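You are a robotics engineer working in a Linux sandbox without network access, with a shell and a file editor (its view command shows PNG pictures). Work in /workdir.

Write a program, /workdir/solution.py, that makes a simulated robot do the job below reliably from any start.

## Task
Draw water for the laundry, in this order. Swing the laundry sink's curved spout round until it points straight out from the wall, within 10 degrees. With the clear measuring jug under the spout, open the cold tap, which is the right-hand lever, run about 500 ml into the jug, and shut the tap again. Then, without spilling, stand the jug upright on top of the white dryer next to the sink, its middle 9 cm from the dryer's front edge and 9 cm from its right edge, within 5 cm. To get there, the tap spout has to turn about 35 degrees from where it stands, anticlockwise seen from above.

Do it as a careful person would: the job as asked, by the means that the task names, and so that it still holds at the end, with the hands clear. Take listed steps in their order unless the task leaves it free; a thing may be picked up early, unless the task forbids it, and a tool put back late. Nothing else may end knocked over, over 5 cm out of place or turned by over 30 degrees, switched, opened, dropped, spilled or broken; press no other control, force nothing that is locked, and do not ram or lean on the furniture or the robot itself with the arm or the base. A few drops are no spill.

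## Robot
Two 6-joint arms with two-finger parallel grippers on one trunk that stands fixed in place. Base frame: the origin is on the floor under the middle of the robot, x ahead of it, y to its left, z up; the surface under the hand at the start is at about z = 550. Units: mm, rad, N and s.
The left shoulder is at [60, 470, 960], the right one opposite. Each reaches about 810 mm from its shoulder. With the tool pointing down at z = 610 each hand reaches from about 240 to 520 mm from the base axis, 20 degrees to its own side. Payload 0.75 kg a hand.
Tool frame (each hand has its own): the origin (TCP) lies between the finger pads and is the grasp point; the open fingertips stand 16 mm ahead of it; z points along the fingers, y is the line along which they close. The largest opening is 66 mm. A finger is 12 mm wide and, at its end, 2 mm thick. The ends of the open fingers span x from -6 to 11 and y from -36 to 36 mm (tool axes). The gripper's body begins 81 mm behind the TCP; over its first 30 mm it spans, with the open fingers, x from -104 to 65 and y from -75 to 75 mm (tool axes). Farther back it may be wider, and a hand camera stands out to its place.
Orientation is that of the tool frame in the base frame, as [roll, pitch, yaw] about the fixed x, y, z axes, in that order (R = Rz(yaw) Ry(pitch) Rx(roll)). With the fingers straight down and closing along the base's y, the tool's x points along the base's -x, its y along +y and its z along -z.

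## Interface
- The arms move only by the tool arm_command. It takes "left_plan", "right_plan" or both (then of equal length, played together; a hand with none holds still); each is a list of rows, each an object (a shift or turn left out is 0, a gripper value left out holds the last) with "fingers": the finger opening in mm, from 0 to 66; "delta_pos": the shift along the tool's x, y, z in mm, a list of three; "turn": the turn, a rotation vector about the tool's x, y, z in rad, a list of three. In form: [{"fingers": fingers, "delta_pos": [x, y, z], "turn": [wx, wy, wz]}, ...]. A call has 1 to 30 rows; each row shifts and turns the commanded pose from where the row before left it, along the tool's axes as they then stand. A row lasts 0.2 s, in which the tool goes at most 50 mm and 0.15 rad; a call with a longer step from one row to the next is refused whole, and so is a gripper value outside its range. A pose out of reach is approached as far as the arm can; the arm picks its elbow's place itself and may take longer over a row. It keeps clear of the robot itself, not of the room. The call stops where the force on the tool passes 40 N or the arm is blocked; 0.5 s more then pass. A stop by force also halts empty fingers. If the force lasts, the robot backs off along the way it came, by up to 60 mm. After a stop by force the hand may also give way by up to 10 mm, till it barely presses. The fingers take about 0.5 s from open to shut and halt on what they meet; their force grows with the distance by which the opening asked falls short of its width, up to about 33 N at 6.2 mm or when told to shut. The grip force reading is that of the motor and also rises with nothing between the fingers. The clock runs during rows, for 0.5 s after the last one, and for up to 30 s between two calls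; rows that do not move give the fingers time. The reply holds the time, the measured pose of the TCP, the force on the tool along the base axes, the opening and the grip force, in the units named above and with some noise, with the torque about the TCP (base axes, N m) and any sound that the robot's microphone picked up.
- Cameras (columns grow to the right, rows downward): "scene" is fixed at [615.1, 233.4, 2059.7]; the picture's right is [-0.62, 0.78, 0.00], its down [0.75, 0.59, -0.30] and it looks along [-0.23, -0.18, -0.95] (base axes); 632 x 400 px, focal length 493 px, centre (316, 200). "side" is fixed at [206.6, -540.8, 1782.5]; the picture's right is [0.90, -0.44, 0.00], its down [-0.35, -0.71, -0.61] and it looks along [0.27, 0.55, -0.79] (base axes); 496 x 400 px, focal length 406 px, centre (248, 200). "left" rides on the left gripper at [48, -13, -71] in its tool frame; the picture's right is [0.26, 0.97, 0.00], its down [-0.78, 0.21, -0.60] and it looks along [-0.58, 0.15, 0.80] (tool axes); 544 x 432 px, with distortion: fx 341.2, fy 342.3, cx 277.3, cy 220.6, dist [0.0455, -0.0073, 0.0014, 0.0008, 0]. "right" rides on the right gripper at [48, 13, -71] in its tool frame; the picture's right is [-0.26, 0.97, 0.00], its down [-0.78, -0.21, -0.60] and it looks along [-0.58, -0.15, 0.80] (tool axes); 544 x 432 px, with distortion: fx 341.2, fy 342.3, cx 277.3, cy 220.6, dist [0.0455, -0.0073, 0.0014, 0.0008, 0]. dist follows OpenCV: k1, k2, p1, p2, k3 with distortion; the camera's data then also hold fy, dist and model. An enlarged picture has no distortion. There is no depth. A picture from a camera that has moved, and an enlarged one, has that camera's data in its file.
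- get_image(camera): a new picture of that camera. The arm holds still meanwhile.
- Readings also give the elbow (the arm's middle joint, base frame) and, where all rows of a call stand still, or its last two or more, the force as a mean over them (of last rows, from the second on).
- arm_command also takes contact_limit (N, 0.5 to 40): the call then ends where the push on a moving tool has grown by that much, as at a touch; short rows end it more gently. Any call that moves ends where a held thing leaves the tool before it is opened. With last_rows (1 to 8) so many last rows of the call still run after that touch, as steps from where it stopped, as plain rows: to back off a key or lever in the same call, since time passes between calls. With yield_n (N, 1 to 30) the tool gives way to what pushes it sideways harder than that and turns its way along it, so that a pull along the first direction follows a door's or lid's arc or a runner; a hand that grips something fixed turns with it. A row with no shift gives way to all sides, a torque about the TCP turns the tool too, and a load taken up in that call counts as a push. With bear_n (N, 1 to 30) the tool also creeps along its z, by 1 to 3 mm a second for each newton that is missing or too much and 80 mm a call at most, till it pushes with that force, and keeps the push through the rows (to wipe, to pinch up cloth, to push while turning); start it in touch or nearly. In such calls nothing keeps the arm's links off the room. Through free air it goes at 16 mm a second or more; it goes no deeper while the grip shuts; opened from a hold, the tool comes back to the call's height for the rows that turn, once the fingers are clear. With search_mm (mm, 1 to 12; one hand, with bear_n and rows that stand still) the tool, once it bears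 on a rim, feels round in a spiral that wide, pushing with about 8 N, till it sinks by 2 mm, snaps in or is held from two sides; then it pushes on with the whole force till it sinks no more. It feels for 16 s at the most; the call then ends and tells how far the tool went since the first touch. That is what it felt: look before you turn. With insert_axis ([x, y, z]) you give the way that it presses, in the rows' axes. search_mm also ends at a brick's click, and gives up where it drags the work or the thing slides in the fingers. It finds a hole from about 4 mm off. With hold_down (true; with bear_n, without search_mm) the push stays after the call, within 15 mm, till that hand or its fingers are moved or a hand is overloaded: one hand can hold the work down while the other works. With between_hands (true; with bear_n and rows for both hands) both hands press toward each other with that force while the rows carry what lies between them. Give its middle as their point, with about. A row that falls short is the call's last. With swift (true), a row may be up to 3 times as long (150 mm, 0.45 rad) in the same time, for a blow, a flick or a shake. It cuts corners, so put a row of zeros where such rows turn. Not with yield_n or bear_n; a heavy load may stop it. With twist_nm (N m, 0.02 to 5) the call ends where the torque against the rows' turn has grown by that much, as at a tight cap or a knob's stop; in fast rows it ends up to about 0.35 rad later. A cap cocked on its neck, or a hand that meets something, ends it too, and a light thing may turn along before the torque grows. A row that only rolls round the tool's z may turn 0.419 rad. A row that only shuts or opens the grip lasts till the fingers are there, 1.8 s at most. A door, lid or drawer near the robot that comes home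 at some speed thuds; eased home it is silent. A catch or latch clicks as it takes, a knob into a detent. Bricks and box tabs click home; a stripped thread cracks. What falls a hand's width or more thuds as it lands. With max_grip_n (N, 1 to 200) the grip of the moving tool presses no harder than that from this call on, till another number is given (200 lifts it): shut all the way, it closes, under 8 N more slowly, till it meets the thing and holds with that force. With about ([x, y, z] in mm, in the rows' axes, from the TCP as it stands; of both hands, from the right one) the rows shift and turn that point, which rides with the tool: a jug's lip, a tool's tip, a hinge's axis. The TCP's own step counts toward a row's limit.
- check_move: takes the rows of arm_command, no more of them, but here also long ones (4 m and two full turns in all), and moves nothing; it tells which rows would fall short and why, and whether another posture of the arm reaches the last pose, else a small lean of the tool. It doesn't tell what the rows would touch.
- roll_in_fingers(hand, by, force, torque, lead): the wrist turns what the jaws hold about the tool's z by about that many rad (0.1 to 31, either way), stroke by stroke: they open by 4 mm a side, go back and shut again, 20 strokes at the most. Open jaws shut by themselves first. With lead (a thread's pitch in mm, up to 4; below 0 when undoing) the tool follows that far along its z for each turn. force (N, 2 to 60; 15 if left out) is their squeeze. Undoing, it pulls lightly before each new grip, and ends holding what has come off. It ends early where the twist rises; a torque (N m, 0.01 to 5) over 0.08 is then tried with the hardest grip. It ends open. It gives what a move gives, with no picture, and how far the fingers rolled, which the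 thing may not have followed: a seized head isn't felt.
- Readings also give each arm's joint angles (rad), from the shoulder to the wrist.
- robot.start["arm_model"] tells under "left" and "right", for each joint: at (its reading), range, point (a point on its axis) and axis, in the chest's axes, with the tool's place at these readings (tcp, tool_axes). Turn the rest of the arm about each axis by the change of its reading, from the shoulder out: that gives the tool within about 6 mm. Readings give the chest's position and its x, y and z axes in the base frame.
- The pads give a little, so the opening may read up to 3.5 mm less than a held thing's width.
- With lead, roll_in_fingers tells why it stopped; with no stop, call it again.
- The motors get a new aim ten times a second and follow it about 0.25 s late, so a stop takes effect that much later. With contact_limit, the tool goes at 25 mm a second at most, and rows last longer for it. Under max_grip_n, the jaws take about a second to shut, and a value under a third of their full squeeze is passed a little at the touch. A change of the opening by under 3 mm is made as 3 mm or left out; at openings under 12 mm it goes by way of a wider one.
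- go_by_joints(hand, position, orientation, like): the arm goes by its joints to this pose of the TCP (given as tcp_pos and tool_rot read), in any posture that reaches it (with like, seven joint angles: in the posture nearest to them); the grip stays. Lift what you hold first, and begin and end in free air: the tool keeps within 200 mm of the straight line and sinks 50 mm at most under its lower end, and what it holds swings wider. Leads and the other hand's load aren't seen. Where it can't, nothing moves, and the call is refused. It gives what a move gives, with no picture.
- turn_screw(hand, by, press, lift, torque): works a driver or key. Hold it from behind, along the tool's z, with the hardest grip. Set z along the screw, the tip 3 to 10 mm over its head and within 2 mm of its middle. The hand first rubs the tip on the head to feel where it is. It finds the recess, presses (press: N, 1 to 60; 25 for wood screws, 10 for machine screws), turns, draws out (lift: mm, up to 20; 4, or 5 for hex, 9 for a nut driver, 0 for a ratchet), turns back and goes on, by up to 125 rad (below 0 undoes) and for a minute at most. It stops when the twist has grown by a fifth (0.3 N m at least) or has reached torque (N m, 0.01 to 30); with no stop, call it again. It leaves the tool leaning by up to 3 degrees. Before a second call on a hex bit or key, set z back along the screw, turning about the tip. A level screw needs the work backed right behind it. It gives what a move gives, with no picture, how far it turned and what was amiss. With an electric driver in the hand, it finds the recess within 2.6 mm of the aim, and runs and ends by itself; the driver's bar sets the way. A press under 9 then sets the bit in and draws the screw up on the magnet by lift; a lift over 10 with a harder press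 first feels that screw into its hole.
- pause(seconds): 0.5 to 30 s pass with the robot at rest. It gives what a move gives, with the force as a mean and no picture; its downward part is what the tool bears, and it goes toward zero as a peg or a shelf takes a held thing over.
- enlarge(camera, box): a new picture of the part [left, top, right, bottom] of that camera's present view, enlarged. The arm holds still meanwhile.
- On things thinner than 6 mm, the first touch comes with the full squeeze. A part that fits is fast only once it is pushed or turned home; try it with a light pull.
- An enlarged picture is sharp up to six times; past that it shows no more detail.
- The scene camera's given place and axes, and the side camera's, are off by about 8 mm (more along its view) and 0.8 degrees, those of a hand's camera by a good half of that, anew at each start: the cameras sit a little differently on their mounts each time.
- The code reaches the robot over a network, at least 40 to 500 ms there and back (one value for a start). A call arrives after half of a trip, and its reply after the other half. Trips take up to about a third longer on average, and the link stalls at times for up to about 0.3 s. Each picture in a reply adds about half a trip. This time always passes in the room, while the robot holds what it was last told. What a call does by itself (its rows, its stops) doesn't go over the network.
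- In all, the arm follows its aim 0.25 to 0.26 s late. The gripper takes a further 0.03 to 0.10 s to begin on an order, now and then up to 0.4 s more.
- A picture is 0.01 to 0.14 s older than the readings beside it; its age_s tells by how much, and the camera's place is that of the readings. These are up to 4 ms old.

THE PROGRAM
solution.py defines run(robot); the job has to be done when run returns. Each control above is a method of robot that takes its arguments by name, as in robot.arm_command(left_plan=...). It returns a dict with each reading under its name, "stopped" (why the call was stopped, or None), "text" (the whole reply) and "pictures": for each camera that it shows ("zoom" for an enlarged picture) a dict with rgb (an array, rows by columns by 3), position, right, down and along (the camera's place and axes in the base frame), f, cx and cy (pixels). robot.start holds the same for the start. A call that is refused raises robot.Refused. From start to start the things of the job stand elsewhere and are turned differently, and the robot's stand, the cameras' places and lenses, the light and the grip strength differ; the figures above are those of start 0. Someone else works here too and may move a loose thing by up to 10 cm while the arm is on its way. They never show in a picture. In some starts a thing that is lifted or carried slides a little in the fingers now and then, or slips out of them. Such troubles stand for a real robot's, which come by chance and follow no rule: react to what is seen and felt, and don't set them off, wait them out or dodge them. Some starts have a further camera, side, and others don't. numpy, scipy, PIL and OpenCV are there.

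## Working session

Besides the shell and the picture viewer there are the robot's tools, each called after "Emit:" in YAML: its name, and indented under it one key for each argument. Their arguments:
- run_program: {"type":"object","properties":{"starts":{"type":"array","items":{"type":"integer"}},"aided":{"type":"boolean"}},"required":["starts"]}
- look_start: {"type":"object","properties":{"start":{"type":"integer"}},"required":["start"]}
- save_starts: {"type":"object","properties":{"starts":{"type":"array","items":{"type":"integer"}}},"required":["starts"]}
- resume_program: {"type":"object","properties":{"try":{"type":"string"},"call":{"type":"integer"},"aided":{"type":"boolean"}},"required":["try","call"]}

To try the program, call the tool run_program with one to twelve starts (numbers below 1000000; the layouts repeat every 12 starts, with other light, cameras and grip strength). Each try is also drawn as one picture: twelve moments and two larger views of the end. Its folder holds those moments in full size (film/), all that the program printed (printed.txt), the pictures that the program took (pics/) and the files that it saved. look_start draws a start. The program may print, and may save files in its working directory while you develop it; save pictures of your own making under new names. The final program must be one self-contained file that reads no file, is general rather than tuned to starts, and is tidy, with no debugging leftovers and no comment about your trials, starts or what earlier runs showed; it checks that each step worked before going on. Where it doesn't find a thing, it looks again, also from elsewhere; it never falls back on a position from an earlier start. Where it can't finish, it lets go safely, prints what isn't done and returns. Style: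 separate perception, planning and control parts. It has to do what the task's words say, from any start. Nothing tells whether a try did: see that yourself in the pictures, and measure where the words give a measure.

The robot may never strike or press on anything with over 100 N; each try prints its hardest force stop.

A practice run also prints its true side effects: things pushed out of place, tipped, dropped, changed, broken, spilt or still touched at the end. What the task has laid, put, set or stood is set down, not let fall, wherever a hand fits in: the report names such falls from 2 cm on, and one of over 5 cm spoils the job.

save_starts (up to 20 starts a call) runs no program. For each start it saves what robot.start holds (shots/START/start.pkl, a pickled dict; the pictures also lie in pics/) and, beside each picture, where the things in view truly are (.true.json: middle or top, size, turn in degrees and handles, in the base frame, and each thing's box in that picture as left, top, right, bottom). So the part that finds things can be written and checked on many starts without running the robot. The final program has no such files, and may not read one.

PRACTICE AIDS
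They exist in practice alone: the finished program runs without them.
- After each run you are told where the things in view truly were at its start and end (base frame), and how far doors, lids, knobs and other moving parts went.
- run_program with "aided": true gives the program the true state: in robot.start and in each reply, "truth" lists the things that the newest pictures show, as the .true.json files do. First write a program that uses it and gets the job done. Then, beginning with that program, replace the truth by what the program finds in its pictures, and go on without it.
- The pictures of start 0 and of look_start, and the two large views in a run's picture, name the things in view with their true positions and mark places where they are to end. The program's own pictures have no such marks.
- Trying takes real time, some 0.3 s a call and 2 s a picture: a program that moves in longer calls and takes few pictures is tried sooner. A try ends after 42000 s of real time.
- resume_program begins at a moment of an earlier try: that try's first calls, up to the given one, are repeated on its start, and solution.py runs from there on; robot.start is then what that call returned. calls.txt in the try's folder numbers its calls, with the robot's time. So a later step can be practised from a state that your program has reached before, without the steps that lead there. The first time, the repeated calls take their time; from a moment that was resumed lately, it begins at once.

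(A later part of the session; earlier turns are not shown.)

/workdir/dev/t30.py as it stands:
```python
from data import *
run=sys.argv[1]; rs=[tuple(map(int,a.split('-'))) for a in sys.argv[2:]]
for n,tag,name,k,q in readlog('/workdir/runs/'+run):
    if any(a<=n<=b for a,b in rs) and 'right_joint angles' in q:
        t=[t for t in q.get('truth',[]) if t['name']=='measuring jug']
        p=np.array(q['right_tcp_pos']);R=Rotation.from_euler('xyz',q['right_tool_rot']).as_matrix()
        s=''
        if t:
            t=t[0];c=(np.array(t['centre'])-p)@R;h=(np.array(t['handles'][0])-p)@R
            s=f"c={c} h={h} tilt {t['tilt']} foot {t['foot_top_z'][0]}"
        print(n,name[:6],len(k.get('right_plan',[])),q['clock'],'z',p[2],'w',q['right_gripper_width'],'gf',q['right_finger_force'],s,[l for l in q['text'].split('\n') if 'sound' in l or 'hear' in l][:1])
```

```bash
cd /workdir/dev; python3 brief.py 042; sed -n '/deliver_jug/,$p' ../runs/042_start111/notes.txt; python3 t30.py 042_start111 138-179
```

```text
042_start106 182.3s sink:scene/0.72 dryer:-545.,380.4,0.45,88.,90.,88.,90. spout:-37.00/0.85 spout:0.50/0.70 left:0.72 left:0.62 j.47(1,2,0) j.56(1,2,0) PINCH j.52(2,3,0) j.57(3,2,1) j.65(2,2,0) L-0.40@0.87[0.0] j.50(2,3,0) flow:20.61/1.03 L0.20@0.86[0.9] PRESSED L-0.60@0.84[-0.0] j.54(2,2,1) j.61(2,2,1) j.53(2,2,1) lifted(t1,s34,z569) S34/61.33[34,t1] S34/60.32[34,t1] S34/60.33[34,t1] S34/60.32[34,t1] S34/60.32[34,t0] S35/59.31[34,t0] S34/60.35[34,t1] S38/61.28[37,t2]w13.5 S39/67.27[40,t2]w13.8 S43/63.20[45,t6]w14.1 lower(t4,s46,z849) rest(t0,s44,z850) released(t0,s43,z850) j.42(4,3,14) placed:[92.7/96.5/0./]/[88./90./0.] | water [0, 51] [412, 450, 510, 510, 510]
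042_start111 199.5s sink:scene/0.74 dryer:-547.,382.4,0.57,84.,82.,50.,50. spout:-36.00/0.83 spout:1.00/0.70 left:0.68 left:0.58 j.64(2,-2,-1) j.73(2,-2,-1) PINCH j.68(2,-1,0) j.57(2,1,1) j.68(2,1,0) PINCH j.65(2,0,0) j.66(2,1,0) j.75(2,1,-1) L2.60@0.96[0.0] j.73(2,-0,0) flow:22.01/1.17 L5.00@0.97[3.1] PRESSED L1.20@0.95[-0.0] PRESSED L1.80@0.96[-0.0] j.60(2,2,0) j.70(2,1,0) j.67(3,0,0) lifted(t1,s34,z567) S35/62.24[34,t1] S35/62.24[34,t2] S35/62.24[34,t3] S38/65.26[37,t2]w13.6 S38/65.25[38,t1]w13.4 S37/65.25[37,t1]w13.4 S38/65.30[37,t2]w13.4 S43/70.18[43,t4]w14.1 S43/70.20[43,t1]w14.1 S41/99.02[102,t58]w15.8 S41/99.04[114,t72]w15.8 lower(t71,s115,z816) rest(t72,s117,z817) released(t73,s116,z807) j.30(58,206,-92) placed:[/17.5/168.2/0./]/[50./50./0.] released(t61,s-8,z778) | water [22, 48] [395, 429, 505, 505, 505]
042_start13 228.0s sink:scene/0.70 dryer:-545.,380.4,0.47,86.,86.,50.,50. spout:-34.00/0.85 spout:2.00/0.75 left:0.70 left:0.60 j.53(-0,0,-1) j.63(-0,0,-1) PINCH j.54(-0,1,-2) j.57(1,1,0) j.67(1,1,0) PINCH j.57(0,2,0) j.63(2,2,1) j.72(2,1,0) L3.00@0.91[0.0] j.64(1,2,1) flow:21.44/1.07 L5.40@0.92[2.6] PRESSED L2.20@0.90[-0.0] PRESSED L2.40@0.88[-0.0] j.57(2,2,1) j.66(2,1,0) j.60(2,2,1) lifted(t1,s34,z565) S34/61.30[34,t1] S35/62.32[34,t0] S35/61.33[34,t0] S35/62.33[34,t0] S39/64.32[37,t4]w13.4 S39/64.36[38,t1]w13.4 S39/71.32[41,t2]w13.8 S42/68.31[42,t2]w13.8 S42/70.29[42,t1]w13.8 S46/75.27[46,t4]w13.8 lower(t4,s46,z862) rest(t1,s45,z849) released(t0,s46,z850) j.50(2,4,15) placed:[48.9/54./0./]/[50./50./0.] lifted(t1,s50,z850) S49/93.30[50,t1]w14.4 lower(t1,s50,z864) rest(t0,s50,z850) released(t0,s50,z850) j.42(5,4,14) placed:[87.6/88.3/0./]/[86./86./0.] | water [18, 40] [416, 441, 505, 505, 505]
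042_start130 168.3s sink:scene/0.64 sink:side/0.71 dryer:-545.,380.4,0.35,90.,90.,90.,90. spout:-36.50/0.85 spout:0.50/0.72 left:0.71 left:0.61 j.48(1,2,0) j.58(1,2,0) PINCH j.18(25,-47,2) j.51(2,2,0) j.60(2,2,0) PINCH j.49(1,3,0) j.58(2,2,2) j.67(2,1,1) L0.40@0.90[0.0] j.57(1,2,1) flow:24.18/0.54 L0.20@0.90[0.2] PRESSED L0.00@0.89[0.1] j.55(4,1,1) j.64(2,1,2) j.57(2,2,1) lifted(t0,s33,z569) S29/62.33[33,t0] S29/62.34[34,t6] S29/62.33[34,t6] S28/61.34[33,t6] S28/62.34[34,t6] S28/62.36[34,t6] S29/65.34[37,t8] S33/62.29[36,t8] S34/63.29[36,t3] S33/64.29[36,t3] lower(t3,s37,z854) rest(t0,s33,z850) released(t0,s33,z850) j.43(3,2,14) placed:[90.7/96.4/0./]/[90./90./0.] | water [0, 40] [412, 429, 514, 510, 510]
139.3 #136 deliver_jug | e=[-0.6 -0.4 -0.3] F=[2. 1. 5.] w=65.8 q=[29, 16, 109, -1, 56, -3]
147.4 #139 jug [-190.     1.9] yaw -134 0.67 true [-192.6    1.7] yaw -134 tilt 0
159.8 #147 lifted tilt 1 seat 33.9 foot 567.0 tool 33.6 | e=[-2.6 -0.5 -3.7] F=[ 14.   4. -26.] w=13.2 q=[17, 58, 90, 82, 17, -110]
159.8 #148 seat 34.83 62.02 0.24 tilt 1 seat 33.9 foot 567.0 tool 33.6 | e=[-2.6 -0.5 -3.7] F=[ 14.   4. -26.] w=13.2 q=[17, 58, 90, 82, 17, -110]
162.8 #151 seat 34.86 62.18 0.24 tilt 2 seat 34.5 foot 573.0 tool 32.9 | e=[0. 0. 0.] F=[-4. -3.  2.] w=13.2 q=[17, 56, 93, 79, 18, -107]
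165.6 #154 seat 35.07 62.07 0.24 tilt 3 seat 34.3 foot 565.0 tool 31.9 | e=[-0.5 -0.2 -0.6] F=[-4. -2.  1.] w=13.2 q=[17, 56, 96, 84, 17, -113]
167.6 #156 seat 37.59 65.02 0.26 tilt 2 seat 36.9 foot 611.0 tool 35.2 | e=[-0.7  1.6 -3.4] F=[ -2.   1. -16.] w=13.6 q=[17, 50, 94, 76, 17, -104]
169.1 #158 seat 37.80 65.44 0.25 tilt 1 seat 37.5 foot 648.0 tool 37.9 | e=[1.1 1.8 1. ] F=[ 14.   6. -22.] w=13.4 q=[17, 46, 98, 81, 18, -108]
170.6 #160 seat 37.48 65.17 0.25 tilt 1 seat 37.4 foot 675.0 tool 38.6 | e=[ 3.1 -0.2  2.7] F=[ 16.   6. -21.] w=13.4 q=[17, 42, 99, 74, 19, -100]
173.8 #162 seat 37.69 65.36 0.30 tilt 2 seat 37.3 foot 782.0 tool 39.2 | e=[3.7 0.4 6.4] F=[ 15.   6. -16.] w=13.4 q=[12, 6, 135, 76, 22, -107]
176.5 #164 seat 43.17 69.61 0.18 tilt 4 seat 43.2 foot 924.0 tool 39.4 | e=[-1.4 -0.3  7.9] F=[  2.   1. -18.] w=14.1 q=[12, -13, 122, 30, 43, -55]
179.8 #166 seat 42.58 69.91 0.20 tilt 1 seat 43.3 foot 940.0 tool 43.7 | e=[-1.1 -1.8  8.9] F=[-10. -12. -10.] w=14.1 q=[49, -6, 116, -3, 28, -1]
182.9 #168 seat 40.71 98.86 0.02 tilt 58 seat 102.4 foot 832.0 tool 44.3 | e=[-1.  -0.7 17.1] F=[ -8. -18.  -8.] w=15.8 q=[66, 17, 87, -3, 33, -1]
185.0 #170 seat 40.94 99.30 0.04 tilt 72 seat 114.3 foot 836.0 tool 43.0 | e=[-2.9  0.8 19.4] F=[ -9. -26.  -9.] w=15.8 q=[72, 34, 60, -3, 44, -2]
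187.5 #171 lower tilt 71 seat 115.0 foot 816.0 tool 43.7 | e=[-1.6  1.2 24.2] F=[ 0. -4.  5.] w=15.8 q=[72, 36, 61, -4, 41, -1]
192.2 #173 rest tilt 72 seat 116.7 foot 817.0 tool 44.8 | e=[-0.9  4.  32.3] F=[-1. -1. 18.] w=15.4 q=[72, 36, 61, -3, 39, -2]
193.7 #174 released tilt 73 seat 115.5 foot 807.0 tool 44.0 | e=[-6.5  5.7 24.2] F=[-1. -1. 13.] w=66.0 q=[72, 37, 61, -3, 39, -1]
197.5 #178 jug [-529.5  550.6] yaw 124 0.30 true [-587.1  344.9] yaw -144 tilt 61
197.5 #178 placed [ 17.5 168.2   0. ] [50. 50.  0.]
199.5 #179 released tilt 61 seat -8.2 foot 778.0 tool 0.2 | e=[-0.2  0.4  1. ] F=[ 1.  0. -8.] w=66.0 q=[69, 17, 54, -1, 110, -3]
138 arm_co 3 147.4 z 684.2 w 65.8 gf 0.1 c=[-37.8 -10.4  99.3] h=[25.1 -5.6 48.5] tilt 0 foot 550.0 []
140 arm_co 5 149.7 z 630.4 w 65.8 gf 0.0 c=[-37.7 -11.3  35.2] h=[ 25.   -6.4 -15.9] tilt 0 foot 550.0 []
141 arm_co 1 150.5 z 628.6 w 65.8 gf 0.1 c=[-41.1 -13.4  34.9] h=[ 21.9  -8.4 -15.8] tilt 0 foot 550.0 []
142 arm_co 1 151.5 z 633.7 w 65.8 gf 0.0 c=[-33.9 -11.9  37.2] h=[ 28.3  -6.4 -14.4] tilt 0 foot 550.0 []
143 arm_co 3 152.8 z 627.6 w 65.8 gf 0.0 c=[-31.2 -10.   28.4] h=[ 30.6  -4.5 -23.7] tilt 0 foot 550.0 []
144 arm_co 2 154.2 z 626.2 w 13.2 gf 21.0 c=[-36.5  -8.3  30.1] h=[ 26.   -2.5 -22.2] tilt 0 foot 550.0 []
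145 go_by_ 0 155.9 z 626.2 w 13.2 gf 21.5 c=[-36.3  -8.3  30.1] h=[ 25.5  -3.3 -22. ] tilt 0 foot 550.0 []
146 go_by_ 0 157.8 z 626.2 w 13.2 gf 20.7 c=[-36.7  -8.3  29.1] h=[ 25.8  -3.3 -22.1] tilt 0 foot 550.0 []
147 arm_co 7 159.8 z 644.7 w 13.2 gf 20.9 c=[-36.9  -9.5  28.8] h=[ 25.8  -3.1 -22. ] tilt 1 foot 567.0 []
149 arm_co 2 161.8 z 654.3 w 13.2 gf 21.2 c=[-37.7  -8.7  29. ] h=[ 25.3  -3.1 -21.7] tilt 2 foot 574.0 []
150 arm_co 2 162.8 z 654.1 w 13.2 gf 21.0 c=[-37.4  -8.8  29.8] h=[ 25.1  -3.2 -21.8] tilt 2 foot 573.0 []
152 go_by_ 0 164.6 z 648.0 w 13.2 gf 21.0 c=[-36.4  -8.4  29.4] h=[ 25.7  -2.5 -21.7] tilt 3 foot 565.0 []
153 arm_co 2 165.6 z 647.6 w 13.2 gf 20.7 c=[-36.8  -8.7  29.2] h=[ 25.2  -2.6 -21.9] tilt 3 foot 565.0 []
155 arm_co 4 167.6 z 694.6 w 13.6 gf 20.5 c=[-34.8  -8.5  32.3] h=[ 25.   -2.6 -21.3] tilt 2 foot 612.0 []
157 arm_co 2 169.1 z 726.4 w 13.4 gf 21.0 c=[-34.6  -8.7  32.2] h=[ 25.1  -3.4 -21. ] tilt 1 foot 648.0 []
159 arm_co 2 170.6 z 754.1 w 13.4 gf 20.9 c=[-35.   -8.7  32.8] h=[ 24.7  -3.9 -21.5] tilt 1 foot 676.0 []
161 arm_co 10 173.8 z 861.7 w 13.4 gf 20.3 c=[-34.6  -8.2  32.8] h=[ 24.4  -2.9 -21.1] tilt 2 foot 782.0 []
163 arm_co 8 176.5 z 1011.2 w 14.1 gf 21.0 c=[-34.3  -4.   38.4] h=[ 21.3  -0.2 -20. ] tilt 4 foot 924.0 []
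165 arm_co 11 179.8 z 1018.4 w 14.1 gf 21.2 c=[-33.6  -1.9  38.2] h=[ 20.6   1.2 -21.1] tilt 1 foot 940.0 []
167 arm_co 10 182.9 z 1012.6 w 15.8 gf 21.0 c=[42.4  9.1 50.9] h=[ 20.4   1.5 -26.6] tilt 58 foot 832.0 []
169 arm_co 5 185.0 z 1005.5 w 15.8 gf 21.2 c=[55.1  6.6 36.9] h=[ 17.4   0.5 -33.6] tilt 72 foot 836.0 []
171 arm_co 7 187.5 z 986.3 w 15.8 gf 21.6 c=[56.   6.6 36.9] h=[ 16.8  -0.1 -33.9] tilt 71 foot 816.0 []
172 arm_co 14 191.0 z 985.5 w 15.6 gf 20.3 c=[56.7  6.4 33.3] h=[ 15.5   0.9 -36.2] tilt 72 foot 817.0 []
173 arm_co 3 192.2 z 985.5 w 15.4 gf 21.3 c=[56.7  6.5 33.3] h=[ 15.4   0.  -36.1] tilt 72 foot 817.0 []
174 arm_co 2 193.7 z 977.1 w 66.0 gf 0.1 c=[50.2 12.4 29.1] h=[ 10.1  23.4 -39.8] tilt 73 foot 807.0 []
175 arm_co 6 195.5 z 1037.4 w 66.0 gf 0.0 c=[124.7  70.4 104.9] h=[170.2 124.3  65.3] tilt 61 foot 778.0 []
176 go_by_ 0 197.5 z 1127.3 w 66.0 gf 0.0 c=[-183.7   78.3  249.6] h=[-122.   130.5  252.9] tilt 61 foot 778.0 []
179 arm_co 2 199.5 z 1128.9 w 66.0 gf 0.1 c=[-183.6   78.5  251.5] h=[-121.9  130.7  254.8] tilt 61 foot 778.0 []
```

View /workdir/runs/042_start111/film.png

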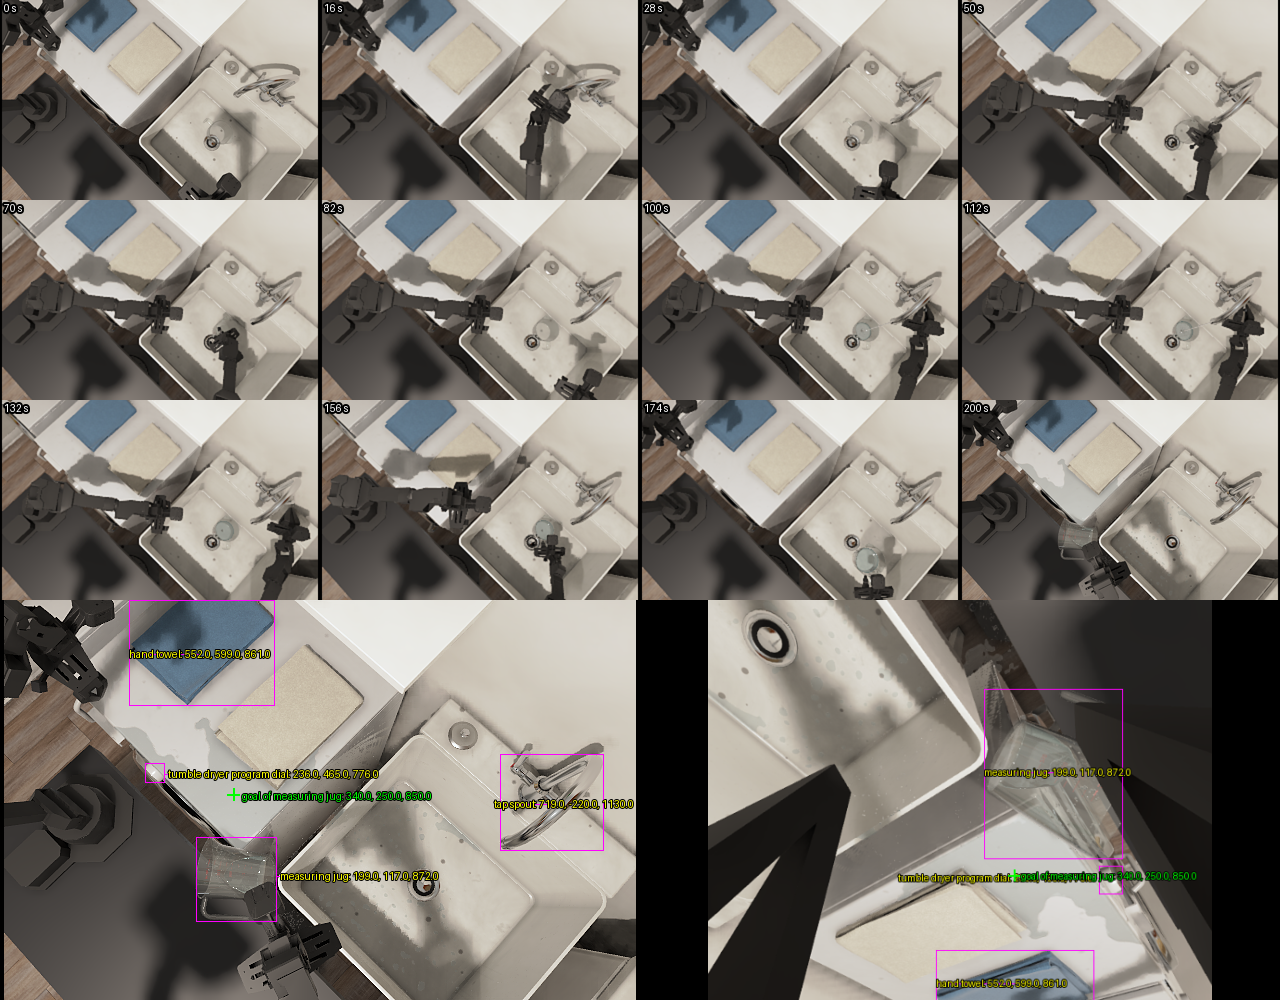

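```bash
cd /workdir/dev; ls -d ../runs/*start111 ../runs/*start106 ../runs/*start13; for d in ../runs/*start111 ../runs/*start106; do echo $d; [ -f $d/notes.txt ] && grep -E "^ *[0-9.]+ #[0-9]+ (seat|lifted)" $d/notes.txt | sed -E 's/\|.*w=/w=/; s/ q=.*//' | awk '{printf "%s; ", $0} END{print ""}' | cut -c1-1500; done; cat tilt.txt | head -20; cat x_hook.py | head -50
```

```text
../runs/023_start13
../runs/024_start13
../runs/027_start106
../runs/027_start111
../runs/028_start106
../runs/028_start111
../runs/029_start106
../runs/030_start106
../runs/031_start106
../runs/031_start111
../runs/032_start106
../runs/032_start111
../runs/032_start13
../runs/033_start106
../runs/033_start111
../runs/033_start13
../runs/034_start106
../runs/035_start106
../runs/036_start106
../runs/037_start106
../runs/037_start13
../runs/038_start106
../runs/038_start13
../runs/039_start13
../runs/040_start13
../runs/042_start106
../runs/042_start111
../runs/042_start13
../runs/027_start111
../runs/028_start111
138.5 #134 seat 45.26 83.12 0.41 tilt 2 seat 46.2 foot 580.0 tool 44.5 w=14.3; 141.3 #136 seat 46.01 82.83 0.40 tilt 1 seat 46.6 foot 720.0 tool 45.6 w=14.3; 143.5 #138 seat 46.10 83.45 0.33 tilt 1 seat 46.1 foot 929.0 tool 45.8 w=14.3; 146.1 #140 seat 46.10 83.67 0.29 tilt 1 seat 45.9 foot 928.0 tool 45.6 w=14.3; 148.7 #142 seat 43.71 84.60 0.25 tilt 1 seat 46.5 foot 917.0 tool 45.5 w=14.3; 150.9 #144 seat 56.31 91.12 0.43 tilt 15 seat 58.6 foot 844.0 tool 43.6 w=15.0; 
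../runs/031_start111

../runs/032_start111
140.9 #134 lifted tilt 0 seat 34.1 foot 584.0 tool 33.8 w=13.2; 140.9 #135 seat 33.29 64.08 0.13 tilt 0 seat 34.1 foot 584.0 tool 33.8 w=13.2; 143.9 #137 seat 36.10 67.59 0.15 tilt 3 seat 37.0 foot 714.0 tool 33.8 w=13.4; 146.2 #139 seat 36.41 68.21 0.17 tilt 2 seat 37.3 foot 929.0 tool 35.5 w=13.4; 149.1 #141 seat 35.96 68.78 0.13 tilt 2 seat 37.0 foot 931.0 tool 35.3 w=13.4; 151.7 #143 seat 35.10 69.56 0.13 tilt 2 seat 36.9 foot 918.0 tool 35.2 w=13.4; 153.9 #145 seat 52.39 100.88 0.25 tilt 2 seat 36.5 foot 880.0 tool 34.8 w=13.4; 184.7 #164 lifted tilt 5 seat 55.6 foot 848.0 tool 50.9 w=16.9; 
../runs/033_start111

../runs/042_start111
159.8 #147 lifted tilt 1 seat 33.9 foot 567.0 tool 33.6 w=13.2; 159.8 #148 seat 34.83 62.02 0.24 tilt 1 seat 33.9 foot 567.0 tool 33.6 w=13.2; 162.8 #151 seat 34.86 62.18 0.24 tilt 2 seat 34.5 foot 573.0 tool 32.9 w=13.2; 165.6 #154 seat 35.07 62.07 0.24 tilt 3 seat 34.3 foot 565.0 tool 31.9 w=13.2; 167.6 #156 seat 37.59 65.02 0.26 tilt 2 seat 36.9 foot 611.0 tool 35.2 w=13.6; 169.1 #158 seat 37.80 65.44 0.25 tilt 1 seat 37.5 foot 648.0 tool 37.9 w=13.4; 170.6 #160 seat 37.48 65.17 0.25 tilt 1 seat 37.4 foot 675.0 tool 38.6 w=13.4; 173.8 #162 seat 37.69 65.36 0.30 tilt 2 seat 37.3 foot 782.0 tool 39.2 w=13.4; 176.5 #164 seat 43.17 69.61 0.18 tilt 4 seat 43.2 foot 924.0 tool 39.4 w=14.1; 179.8 #166 seat 42.58 69.91 0.20 tilt 1 seat 43.3 foot 940.0 tool 43.7 w=14.1; 182.9 #168 seat 40.71 98.86 0.02 tilt 58 seat 102.4 foot 832.0 tool 44.3 w=15.8; 185.0 #170 seat 40.94 99.30 0.04 tilt 72 seat 114.3 foot 836.0 tool 43.0 w=15.8; 
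../runs/027_start106
../runs/028_start106
147.1 #127 seat 44.95 79.08 0.37 tilt 1 seat 45.6 foot 585.0 tool 44.5 w=14.1; 149.9 #129 seat 45.15 79.07 0.34 tilt 0 seat 45.4 foot 720.0 tool 45.8 w=14.1; 152.4 #131 seat 49.33 82.10 0.32 tilt 5 seat 50.0 foot 919.0 tool 45.4 w=14.7; 155.2 #133 seat 49.60 82.72 0.40 tilt 3 seat 50.6 foot 929.0 tool 47.5 w=14.4; 158.0 #135 seat 57.48 96.39 0.13 tilt 60 seat 108.7 foot 838.0 tool 48.2 w=15.6; 160.2 #137 seat 53.92 96.06 0.24 tilt 61 seat 112.9 foot 828.0 tool 52.7 w=15.6; 
../runs/029_start106

../runs/030_start106

../runs/031_start106

../runs/032_start106
142.1 #117 lifted tilt 1 seat 34.7 foot 549.0 tool 33.8 w=14.7; 142.1 #118 seat 43.83 82.60 0.41 tilt 1 seat 34.7 foot 549.0 tool 33.8 w=14.7; 144.0 #120 seat 44.94 85.04 0.41 tilt 1 seat 37.6 foot 572.0 tool 38.7 w=15.0; 207.9 #170 lifted tilt 1 seat 33.7 foot 587.0 tool 33.4 w=12.9; 207.9 #171 seat 51.67 93.19 0.17 tilt 1 seat 33.7 foot 587.0 tool 33.4 w=12.9; 210.1 #173 seat 56.30 94.95 0.20 tilt 8 seat 34.3 foot 621.0 tool 42.5 w=12.9; 264.4 #213 lifted tilt 1 seat 33.7 foot 585.0 tool 33.4 w=12.9; 264.4 #214 seat 53.85 88.39 0.17 tilt 1 seat 34.4 foot 585.0 tool 33.4 w=12.9; 267.6 #216 seat 69.84 113.63 0.45 tilt 20 seat 63.8 foot 665.0 tool 44.3 w=20.4; 271.5 #218 seat 67.43 124.09 0.42 tilt 24 seat 75.3 foot 553.0 tool 51.6 w=20.4; 316.3 #253 lifted tilt 0 seat 33.9 foot 585.0 tool 33.6 w=12.9; 316.3 #254 seat 33.91 60.13 0.18 tilt 1 seat 33.9 foot 585.0 tool 33.6 w=12.9; 319.6 #256 seat 56.69 89.66 0.19 tilt 0 seat 34.0 foot 720.0 tool 34.5 w=12.9; 321.9 #258 seat 60.16 95.26 0.11 tilt 12 seat 34.1 foot 971.0 tool 45.8 w=12.9; 324.8 #260 seat 47.00 84.66 0.07 tilt 12 seat 35.1 foot 980.0 tool 47.7 w=13.2; 327.7 #262 seat 43.33 87.06 0.16 tilt 2 seat 39.5 foot 949.0 tool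 40.6 w=13.8; 330.1 #264 seat 42.55 87.54 0.24 tilt 1 seat 39.0 foot 908.0 tool 38.7 w=13.5; 
../runs/033_start106

../runs/034_start106
142.4 #122 lifted tilt 0 seat 33.5 foot 586.0 tool 33.2 w=12.9; 142.4 #123 seat 33.51 60.25 0.00 tilt 0 seat 33.5 foot 586.0 tool 33.2 w=12.9; 145.1 #125 seat 34.03 60.37 0.00 tilt 0 seat 34.0 foot 721.0 tool 33.7 w=12.9; 147.3 #127 seat 33.65 57.68 0.00 tilt 0 seat 33.7 foot 933.0 tool 34.1 w=12.9; 150.0 #129 seat 33.75 56.66 0.00 tilt 0 seat 33.8 foot 930.0 tool 33.5 w=12.9; 152.9 #131 seat 33.32 56.73 0.00 tilt 0 seat 33.3 foot 916.0 tool 33.8 w=12.9; 155.6 #133 seat 33.64 57.70 0.00 tilt 0 seat 33.6 foot 928.0 tool 33.3 w=12.9; 158.2 #135 seat 33.94 59.82 0.00 tilt 0 seat 33.9 foot 929.0 tool 34.4 w=12.9; 160.5 #137 seat 38.01 64.81 0.00 tilt 4 seat 38.0 foot 708.0 tool 34.2 w=13.5; 164.0 #139 seat 38.32 65.74 0.00 tilt 2 seat 38.3 foot 579.0 tool 35.9 w=13.5; 205.9 #174 lifted tilt 0 seat 34.8 foot 550.0 tool 34.4 w=16.8; 205.9 #175 seat 33.99 107.30 0.00 tilt 0 seat 34.0 foot 550.0 tool 34.4 w=16.8; 208.8 #177 seat 39.66 107.57 0.00 tilt 5 seat 39.7 foot 712.0 tool 34.4 w=16.8; 210.9 #179 seat 39.61 105.26 0.00 tilt 3 seat 39.6 foot 933.0 tool 37.2 w=16.8; 213.6 #181 seat 42.37 105.64 0.00 tilt 6 seat 42.4 foot 923.0 tool 37.0 w=16.8; 216.2 #183 seat 42.28 105.01 0.00 tilt 5 seat 42.3 foot 917.0 tool 38.4 w=16.8; 218.9 #185 seat 43.26 105.29 0.00 tilt 5 seat 43.3 foot 927.0 tool 38.0 w=16.8; 221.6 #187 seat 43.08 107.16 0.00 tilt 4 seat 43.1 foot 931.0 tool 39.2 w=16.8; 223.8 #189 seat 42.47 107.53 0.00 tilt 5 seat 42.5 foot 719.0 tool 38.6 w=16.8; 227.6 #191 seat 48.62
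../runs/035_start106

../runs/036_start106

../runs/037_start106
151.3 #128 lifted tilt 1 seat 33.7 foot 586.0 tool 33.4 w=12.9; 151.3 #129 seat 33.61 61.53 0.00 tilt 1 seat 33.6 foot 586.0 tool 33.4 w=12.9; 155.3 #132 seat 81.79 132.92 0.00 tilt 48 seat 81.8 foot 595.0 tool 33.7 w=20.4; 159.4 #134 seat 109.79 134.05 0.00 tilt 68 seat 109.8 foot 562.0 tool 42.3 w=19.5; 
../runs/038_start106
152.0 #130 lifted tilt 0 seat 33.5 foot 550.0 tool 33.9 w=12.9; 153.2 #132 seat 33.98 61.37 0.00 tilt 0 seat 34.0 foot 568.0 tool 33.7 w=12.9; 154.8 #134 seat 34.21 62.24 0.00 tilt 0 seat 34.2 foot 587.0 tool 33.9 w=12.9; 156.5 #136 seat 34.05 61.71 0.00 tilt 0 seat 34.0 foot 606.0 tool 33.7 w=12.9; 158.0 #138 seat 33.64 62.14 0.00 tilt 0 seat 33.6 foot 627.0 tool 34.0 w=12.9; 159.5 #140 seat 33.63 61.61 0.00 tilt 0 seat 33.6 foot 648.0 tool 34.1 w=12.9; 161.2 #142 seat 33.37 60.30 0.00 tilt 0 seat 33.4 foot 669.0 tool 33.8 w=12.9; 162.8 #144 seat 33.56 60.67 0.00 tilt 0 seat 33.6 foot 689.0 tool 34.0 w=12.9; 164.3 #146 seat 33.64 61.02 0.00 tilt 0 seat 33.6 foot 709.0 tool 34.1 w=12.9; 165.7 #148 seat 33.80 60.15 0.00 tilt 0 seat 33.8 foot 728.0 tool 33.6 w=12.9; 167.3 #150 seat 32.86 59.33 0.00 tilt 0 seat 32.9 foot 750.0 tool 34.0 w=12.9; 170.2 #152 seat 32.96 59.09 0.17 tilt 1 seat 34.3 foot 586.0 tool 34.7 w=12.9; 213.5 #188 lifted tilt 0 seat 33.5 foot 550.0 tool 34.0 w=12.9; 214.6 #190 seat 33.66 83.13 0.00 tilt 0 seat 33.7 foot 550.0 tool 34.1 w=14.7; 216.3 #192 seat 34.12 88.46 0.00 tilt 0 seat 34.1 foot 550.0 tool 34.6 w=13.5; 217.8 #194 seat 34.84 88.04 0.00 tilt 2 seat 34.8 foot 548.0 tool 37.4 w=13.5; 221.8 #197 seat 34.91 130.18 0.00 tilt 0 seat 34.9 foot 550.0 tool 34.6 w=66.0; 275.6 #243 lifted tilt 0 seat 33.7 foot 550.0 tool 34.1 w=12.9; 276.7 #245 seat 34.16 61.83 0.00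 tilt 0 seat 34.2 foot 566.0 tool 33.9 w=12.9; 278.3 #247 seat 34.05 61.12 0.00 tilt 0 sea
../runs/042_start106
145.6 #123 lifted tilt 1 seat 33.6 foot 569.0 tool 33.3 w=13.2; 145.6 #124 seat 34.33 60.86 0.33 tilt 1 seat 33.6 foot 568.0 tool 33.3 w=13.2; 147.4 #126 seat 34.21 60.50 0.32 tilt 1 seat 34.0 foot 594.0 tool 33.7 w=13.2; 149.3 #128 seat 33.84 60.48 0.33 tilt 1 seat 33.8 foot 618.0 tool 33.5 w=13.2; 151.1 #130 seat 34.41 59.58 0.32 tilt 1 seat 33.8 foot 644.0 tool 33.5 w=13.2; 152.9 #132 seat 34.20 59.92 0.32 tilt 0 seat 34.3 foot 670.0 tool 34.0 w=13.2; 156.1 #134 seat 34.81 59.26 0.31 tilt 0 seat 34.0 foot 781.0 tool 34.5 w=13.2; 159.0 #136 seat 34.15 60.25 0.35 tilt 1 seat 34.5 foot 932.0 tool 35.7 w=13.2; 162.6 #138 seat 37.56 61.41 0.28 tilt 2 seat 36.6 foot 928.0 tool 34.8 w=13.5; 166.0 #140 seat 39.27 66.65 0.27 tilt 2 seat 40.4 foot 913.0 tool 37.9 w=13.8; 168.6 #142 seat 42.53 63.01 0.20 tilt 6 seat 45.0 foot 870.0 tool 39.7 w=14.1; 
45 68 105
def hook(t,depth,z,delta=0.0,roll=0.0):
    axes=tool_axes(-np.pi/2-radians(delta),radians(t),radians(roll))
    return np.array([95.0,0,z])+(depth-FINGERTIP)*axes[:,2],axes
TURN=radians(58)
def centre_jug(self, slack=20.0, turn_slack=radians(14)):
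    target = Jug(*self.stream[:2], bearing(self.arm.shoulder - self.stream)-TURN, Sink.FLOOR)
    self.jug = self.locate_jug()
    self.arm.go(self.in_sink())
    for _ in range(7):
        if (np.linalg.norm(self.jug.origin - target.origin) < slack
                and abs(wrap(self.jug.yaw - target.yaw)) < turn_slack):
            return
        self.shift_jug(target)
        self.jug = self.locate_jug()
    raise Failure("the jug could not be set under the spout")
Job.centre_jug=centre_jug
def run(robot):
    P=_json.load(open('/workdir/dev/exp.json'))
    r,J=noted(robot); arm=J.arm; out=open('exp.txt','w')
    if P.get('from'): restore(J,*P['from'])
    else: J.survey(); J.swing_spout(); J.fill_jug(); J.note('filled'); print('filled',r.n-1,file=out,flush=True)
    st={}
    def say(k,always=True):
        t=r.truth['measuring jug']; p,R=arm.pose(); c=(np.array(t['centre'])-p)@R; h=(np.array(t['handles'][0])-p)@R
        if always or np.linalg.norm(np.r_[c,h]-st['ch'])>7:
            print(f"{k} #{r.n-1} t={arm.clock:.0f} c={c.round(0)} h={h.round(0)} at {t['centre']} yaw {t['yaw']} tilt {t['tilt']} foot {t['foot_top_z'][0]} w={arm.width} e={(p-arm.goal_pose()[0]).round(0)}"+(f" q={np.degrees(arm.read).round(0)}" if P.get('q') else ''),file=out,flush=True); st['ch']=np.r_[c,h]
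    v=P.get('verbose',True)
    for H in P['holds']:
        hold=hook(*H); pose=held(J.jug,hold); print('hold',H,file=out)
        def cp(place,up=0.0):
            p,R=held(Jug(*place[:2],bearing(arm.shoulder-place)-TURN,place[2]),hold)
            return p,from_rotvec(radians(up)*unit(np.cross(R[:,2],UP)))@R
        arm.go(raised(backed_off(pose,H[1]+30),90)); arm.grip(P['open']); say('above',v)if v else 0
        arm.line(backed_off(pose,H[1]+22),15); arm.settle(); say('before',v) if v else 0
        if P.get('pics'): J.eye.look(); J.left_eye.look()
        arm.line(pose,6); say('in',v) if v else 0
        arm.grip(0); say('grip')
        if P.get('pics'): J.eye.look(); J.left_eye.look()
        arm.weight=Jug.weight(J.volume); arm.weight_at=(45*UP-hold[0])@hold[1]
        up=P.get('up',0)
        arm.line(raised(pose,20),4); say('lift',v); arm.line(cp(J.jug.origin+50*UP,up),8); say('up',v)
        if P.get('pics'): J.eye.look(); J.left_eye.look()
        if P.get('carry'):
            J.withdraw_left_camera()
            a=radial_pose(arm.shoulder,J.stream,520,820,0)[0]; b=radial_pose(arm.shoulder,J.stream,445,935,0)[0]
            way=[a,b]+way_to_spot(arm.shoulder,b,J.landing)[:2]
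            for p in way+way[-2::-1]+[J.stream+50*UP]:
                if not arm.line(cp(p,up)): print('stopped',file=out)
                say('carry',v)
                if not arm.is_holding(): say('LOST'); return
```

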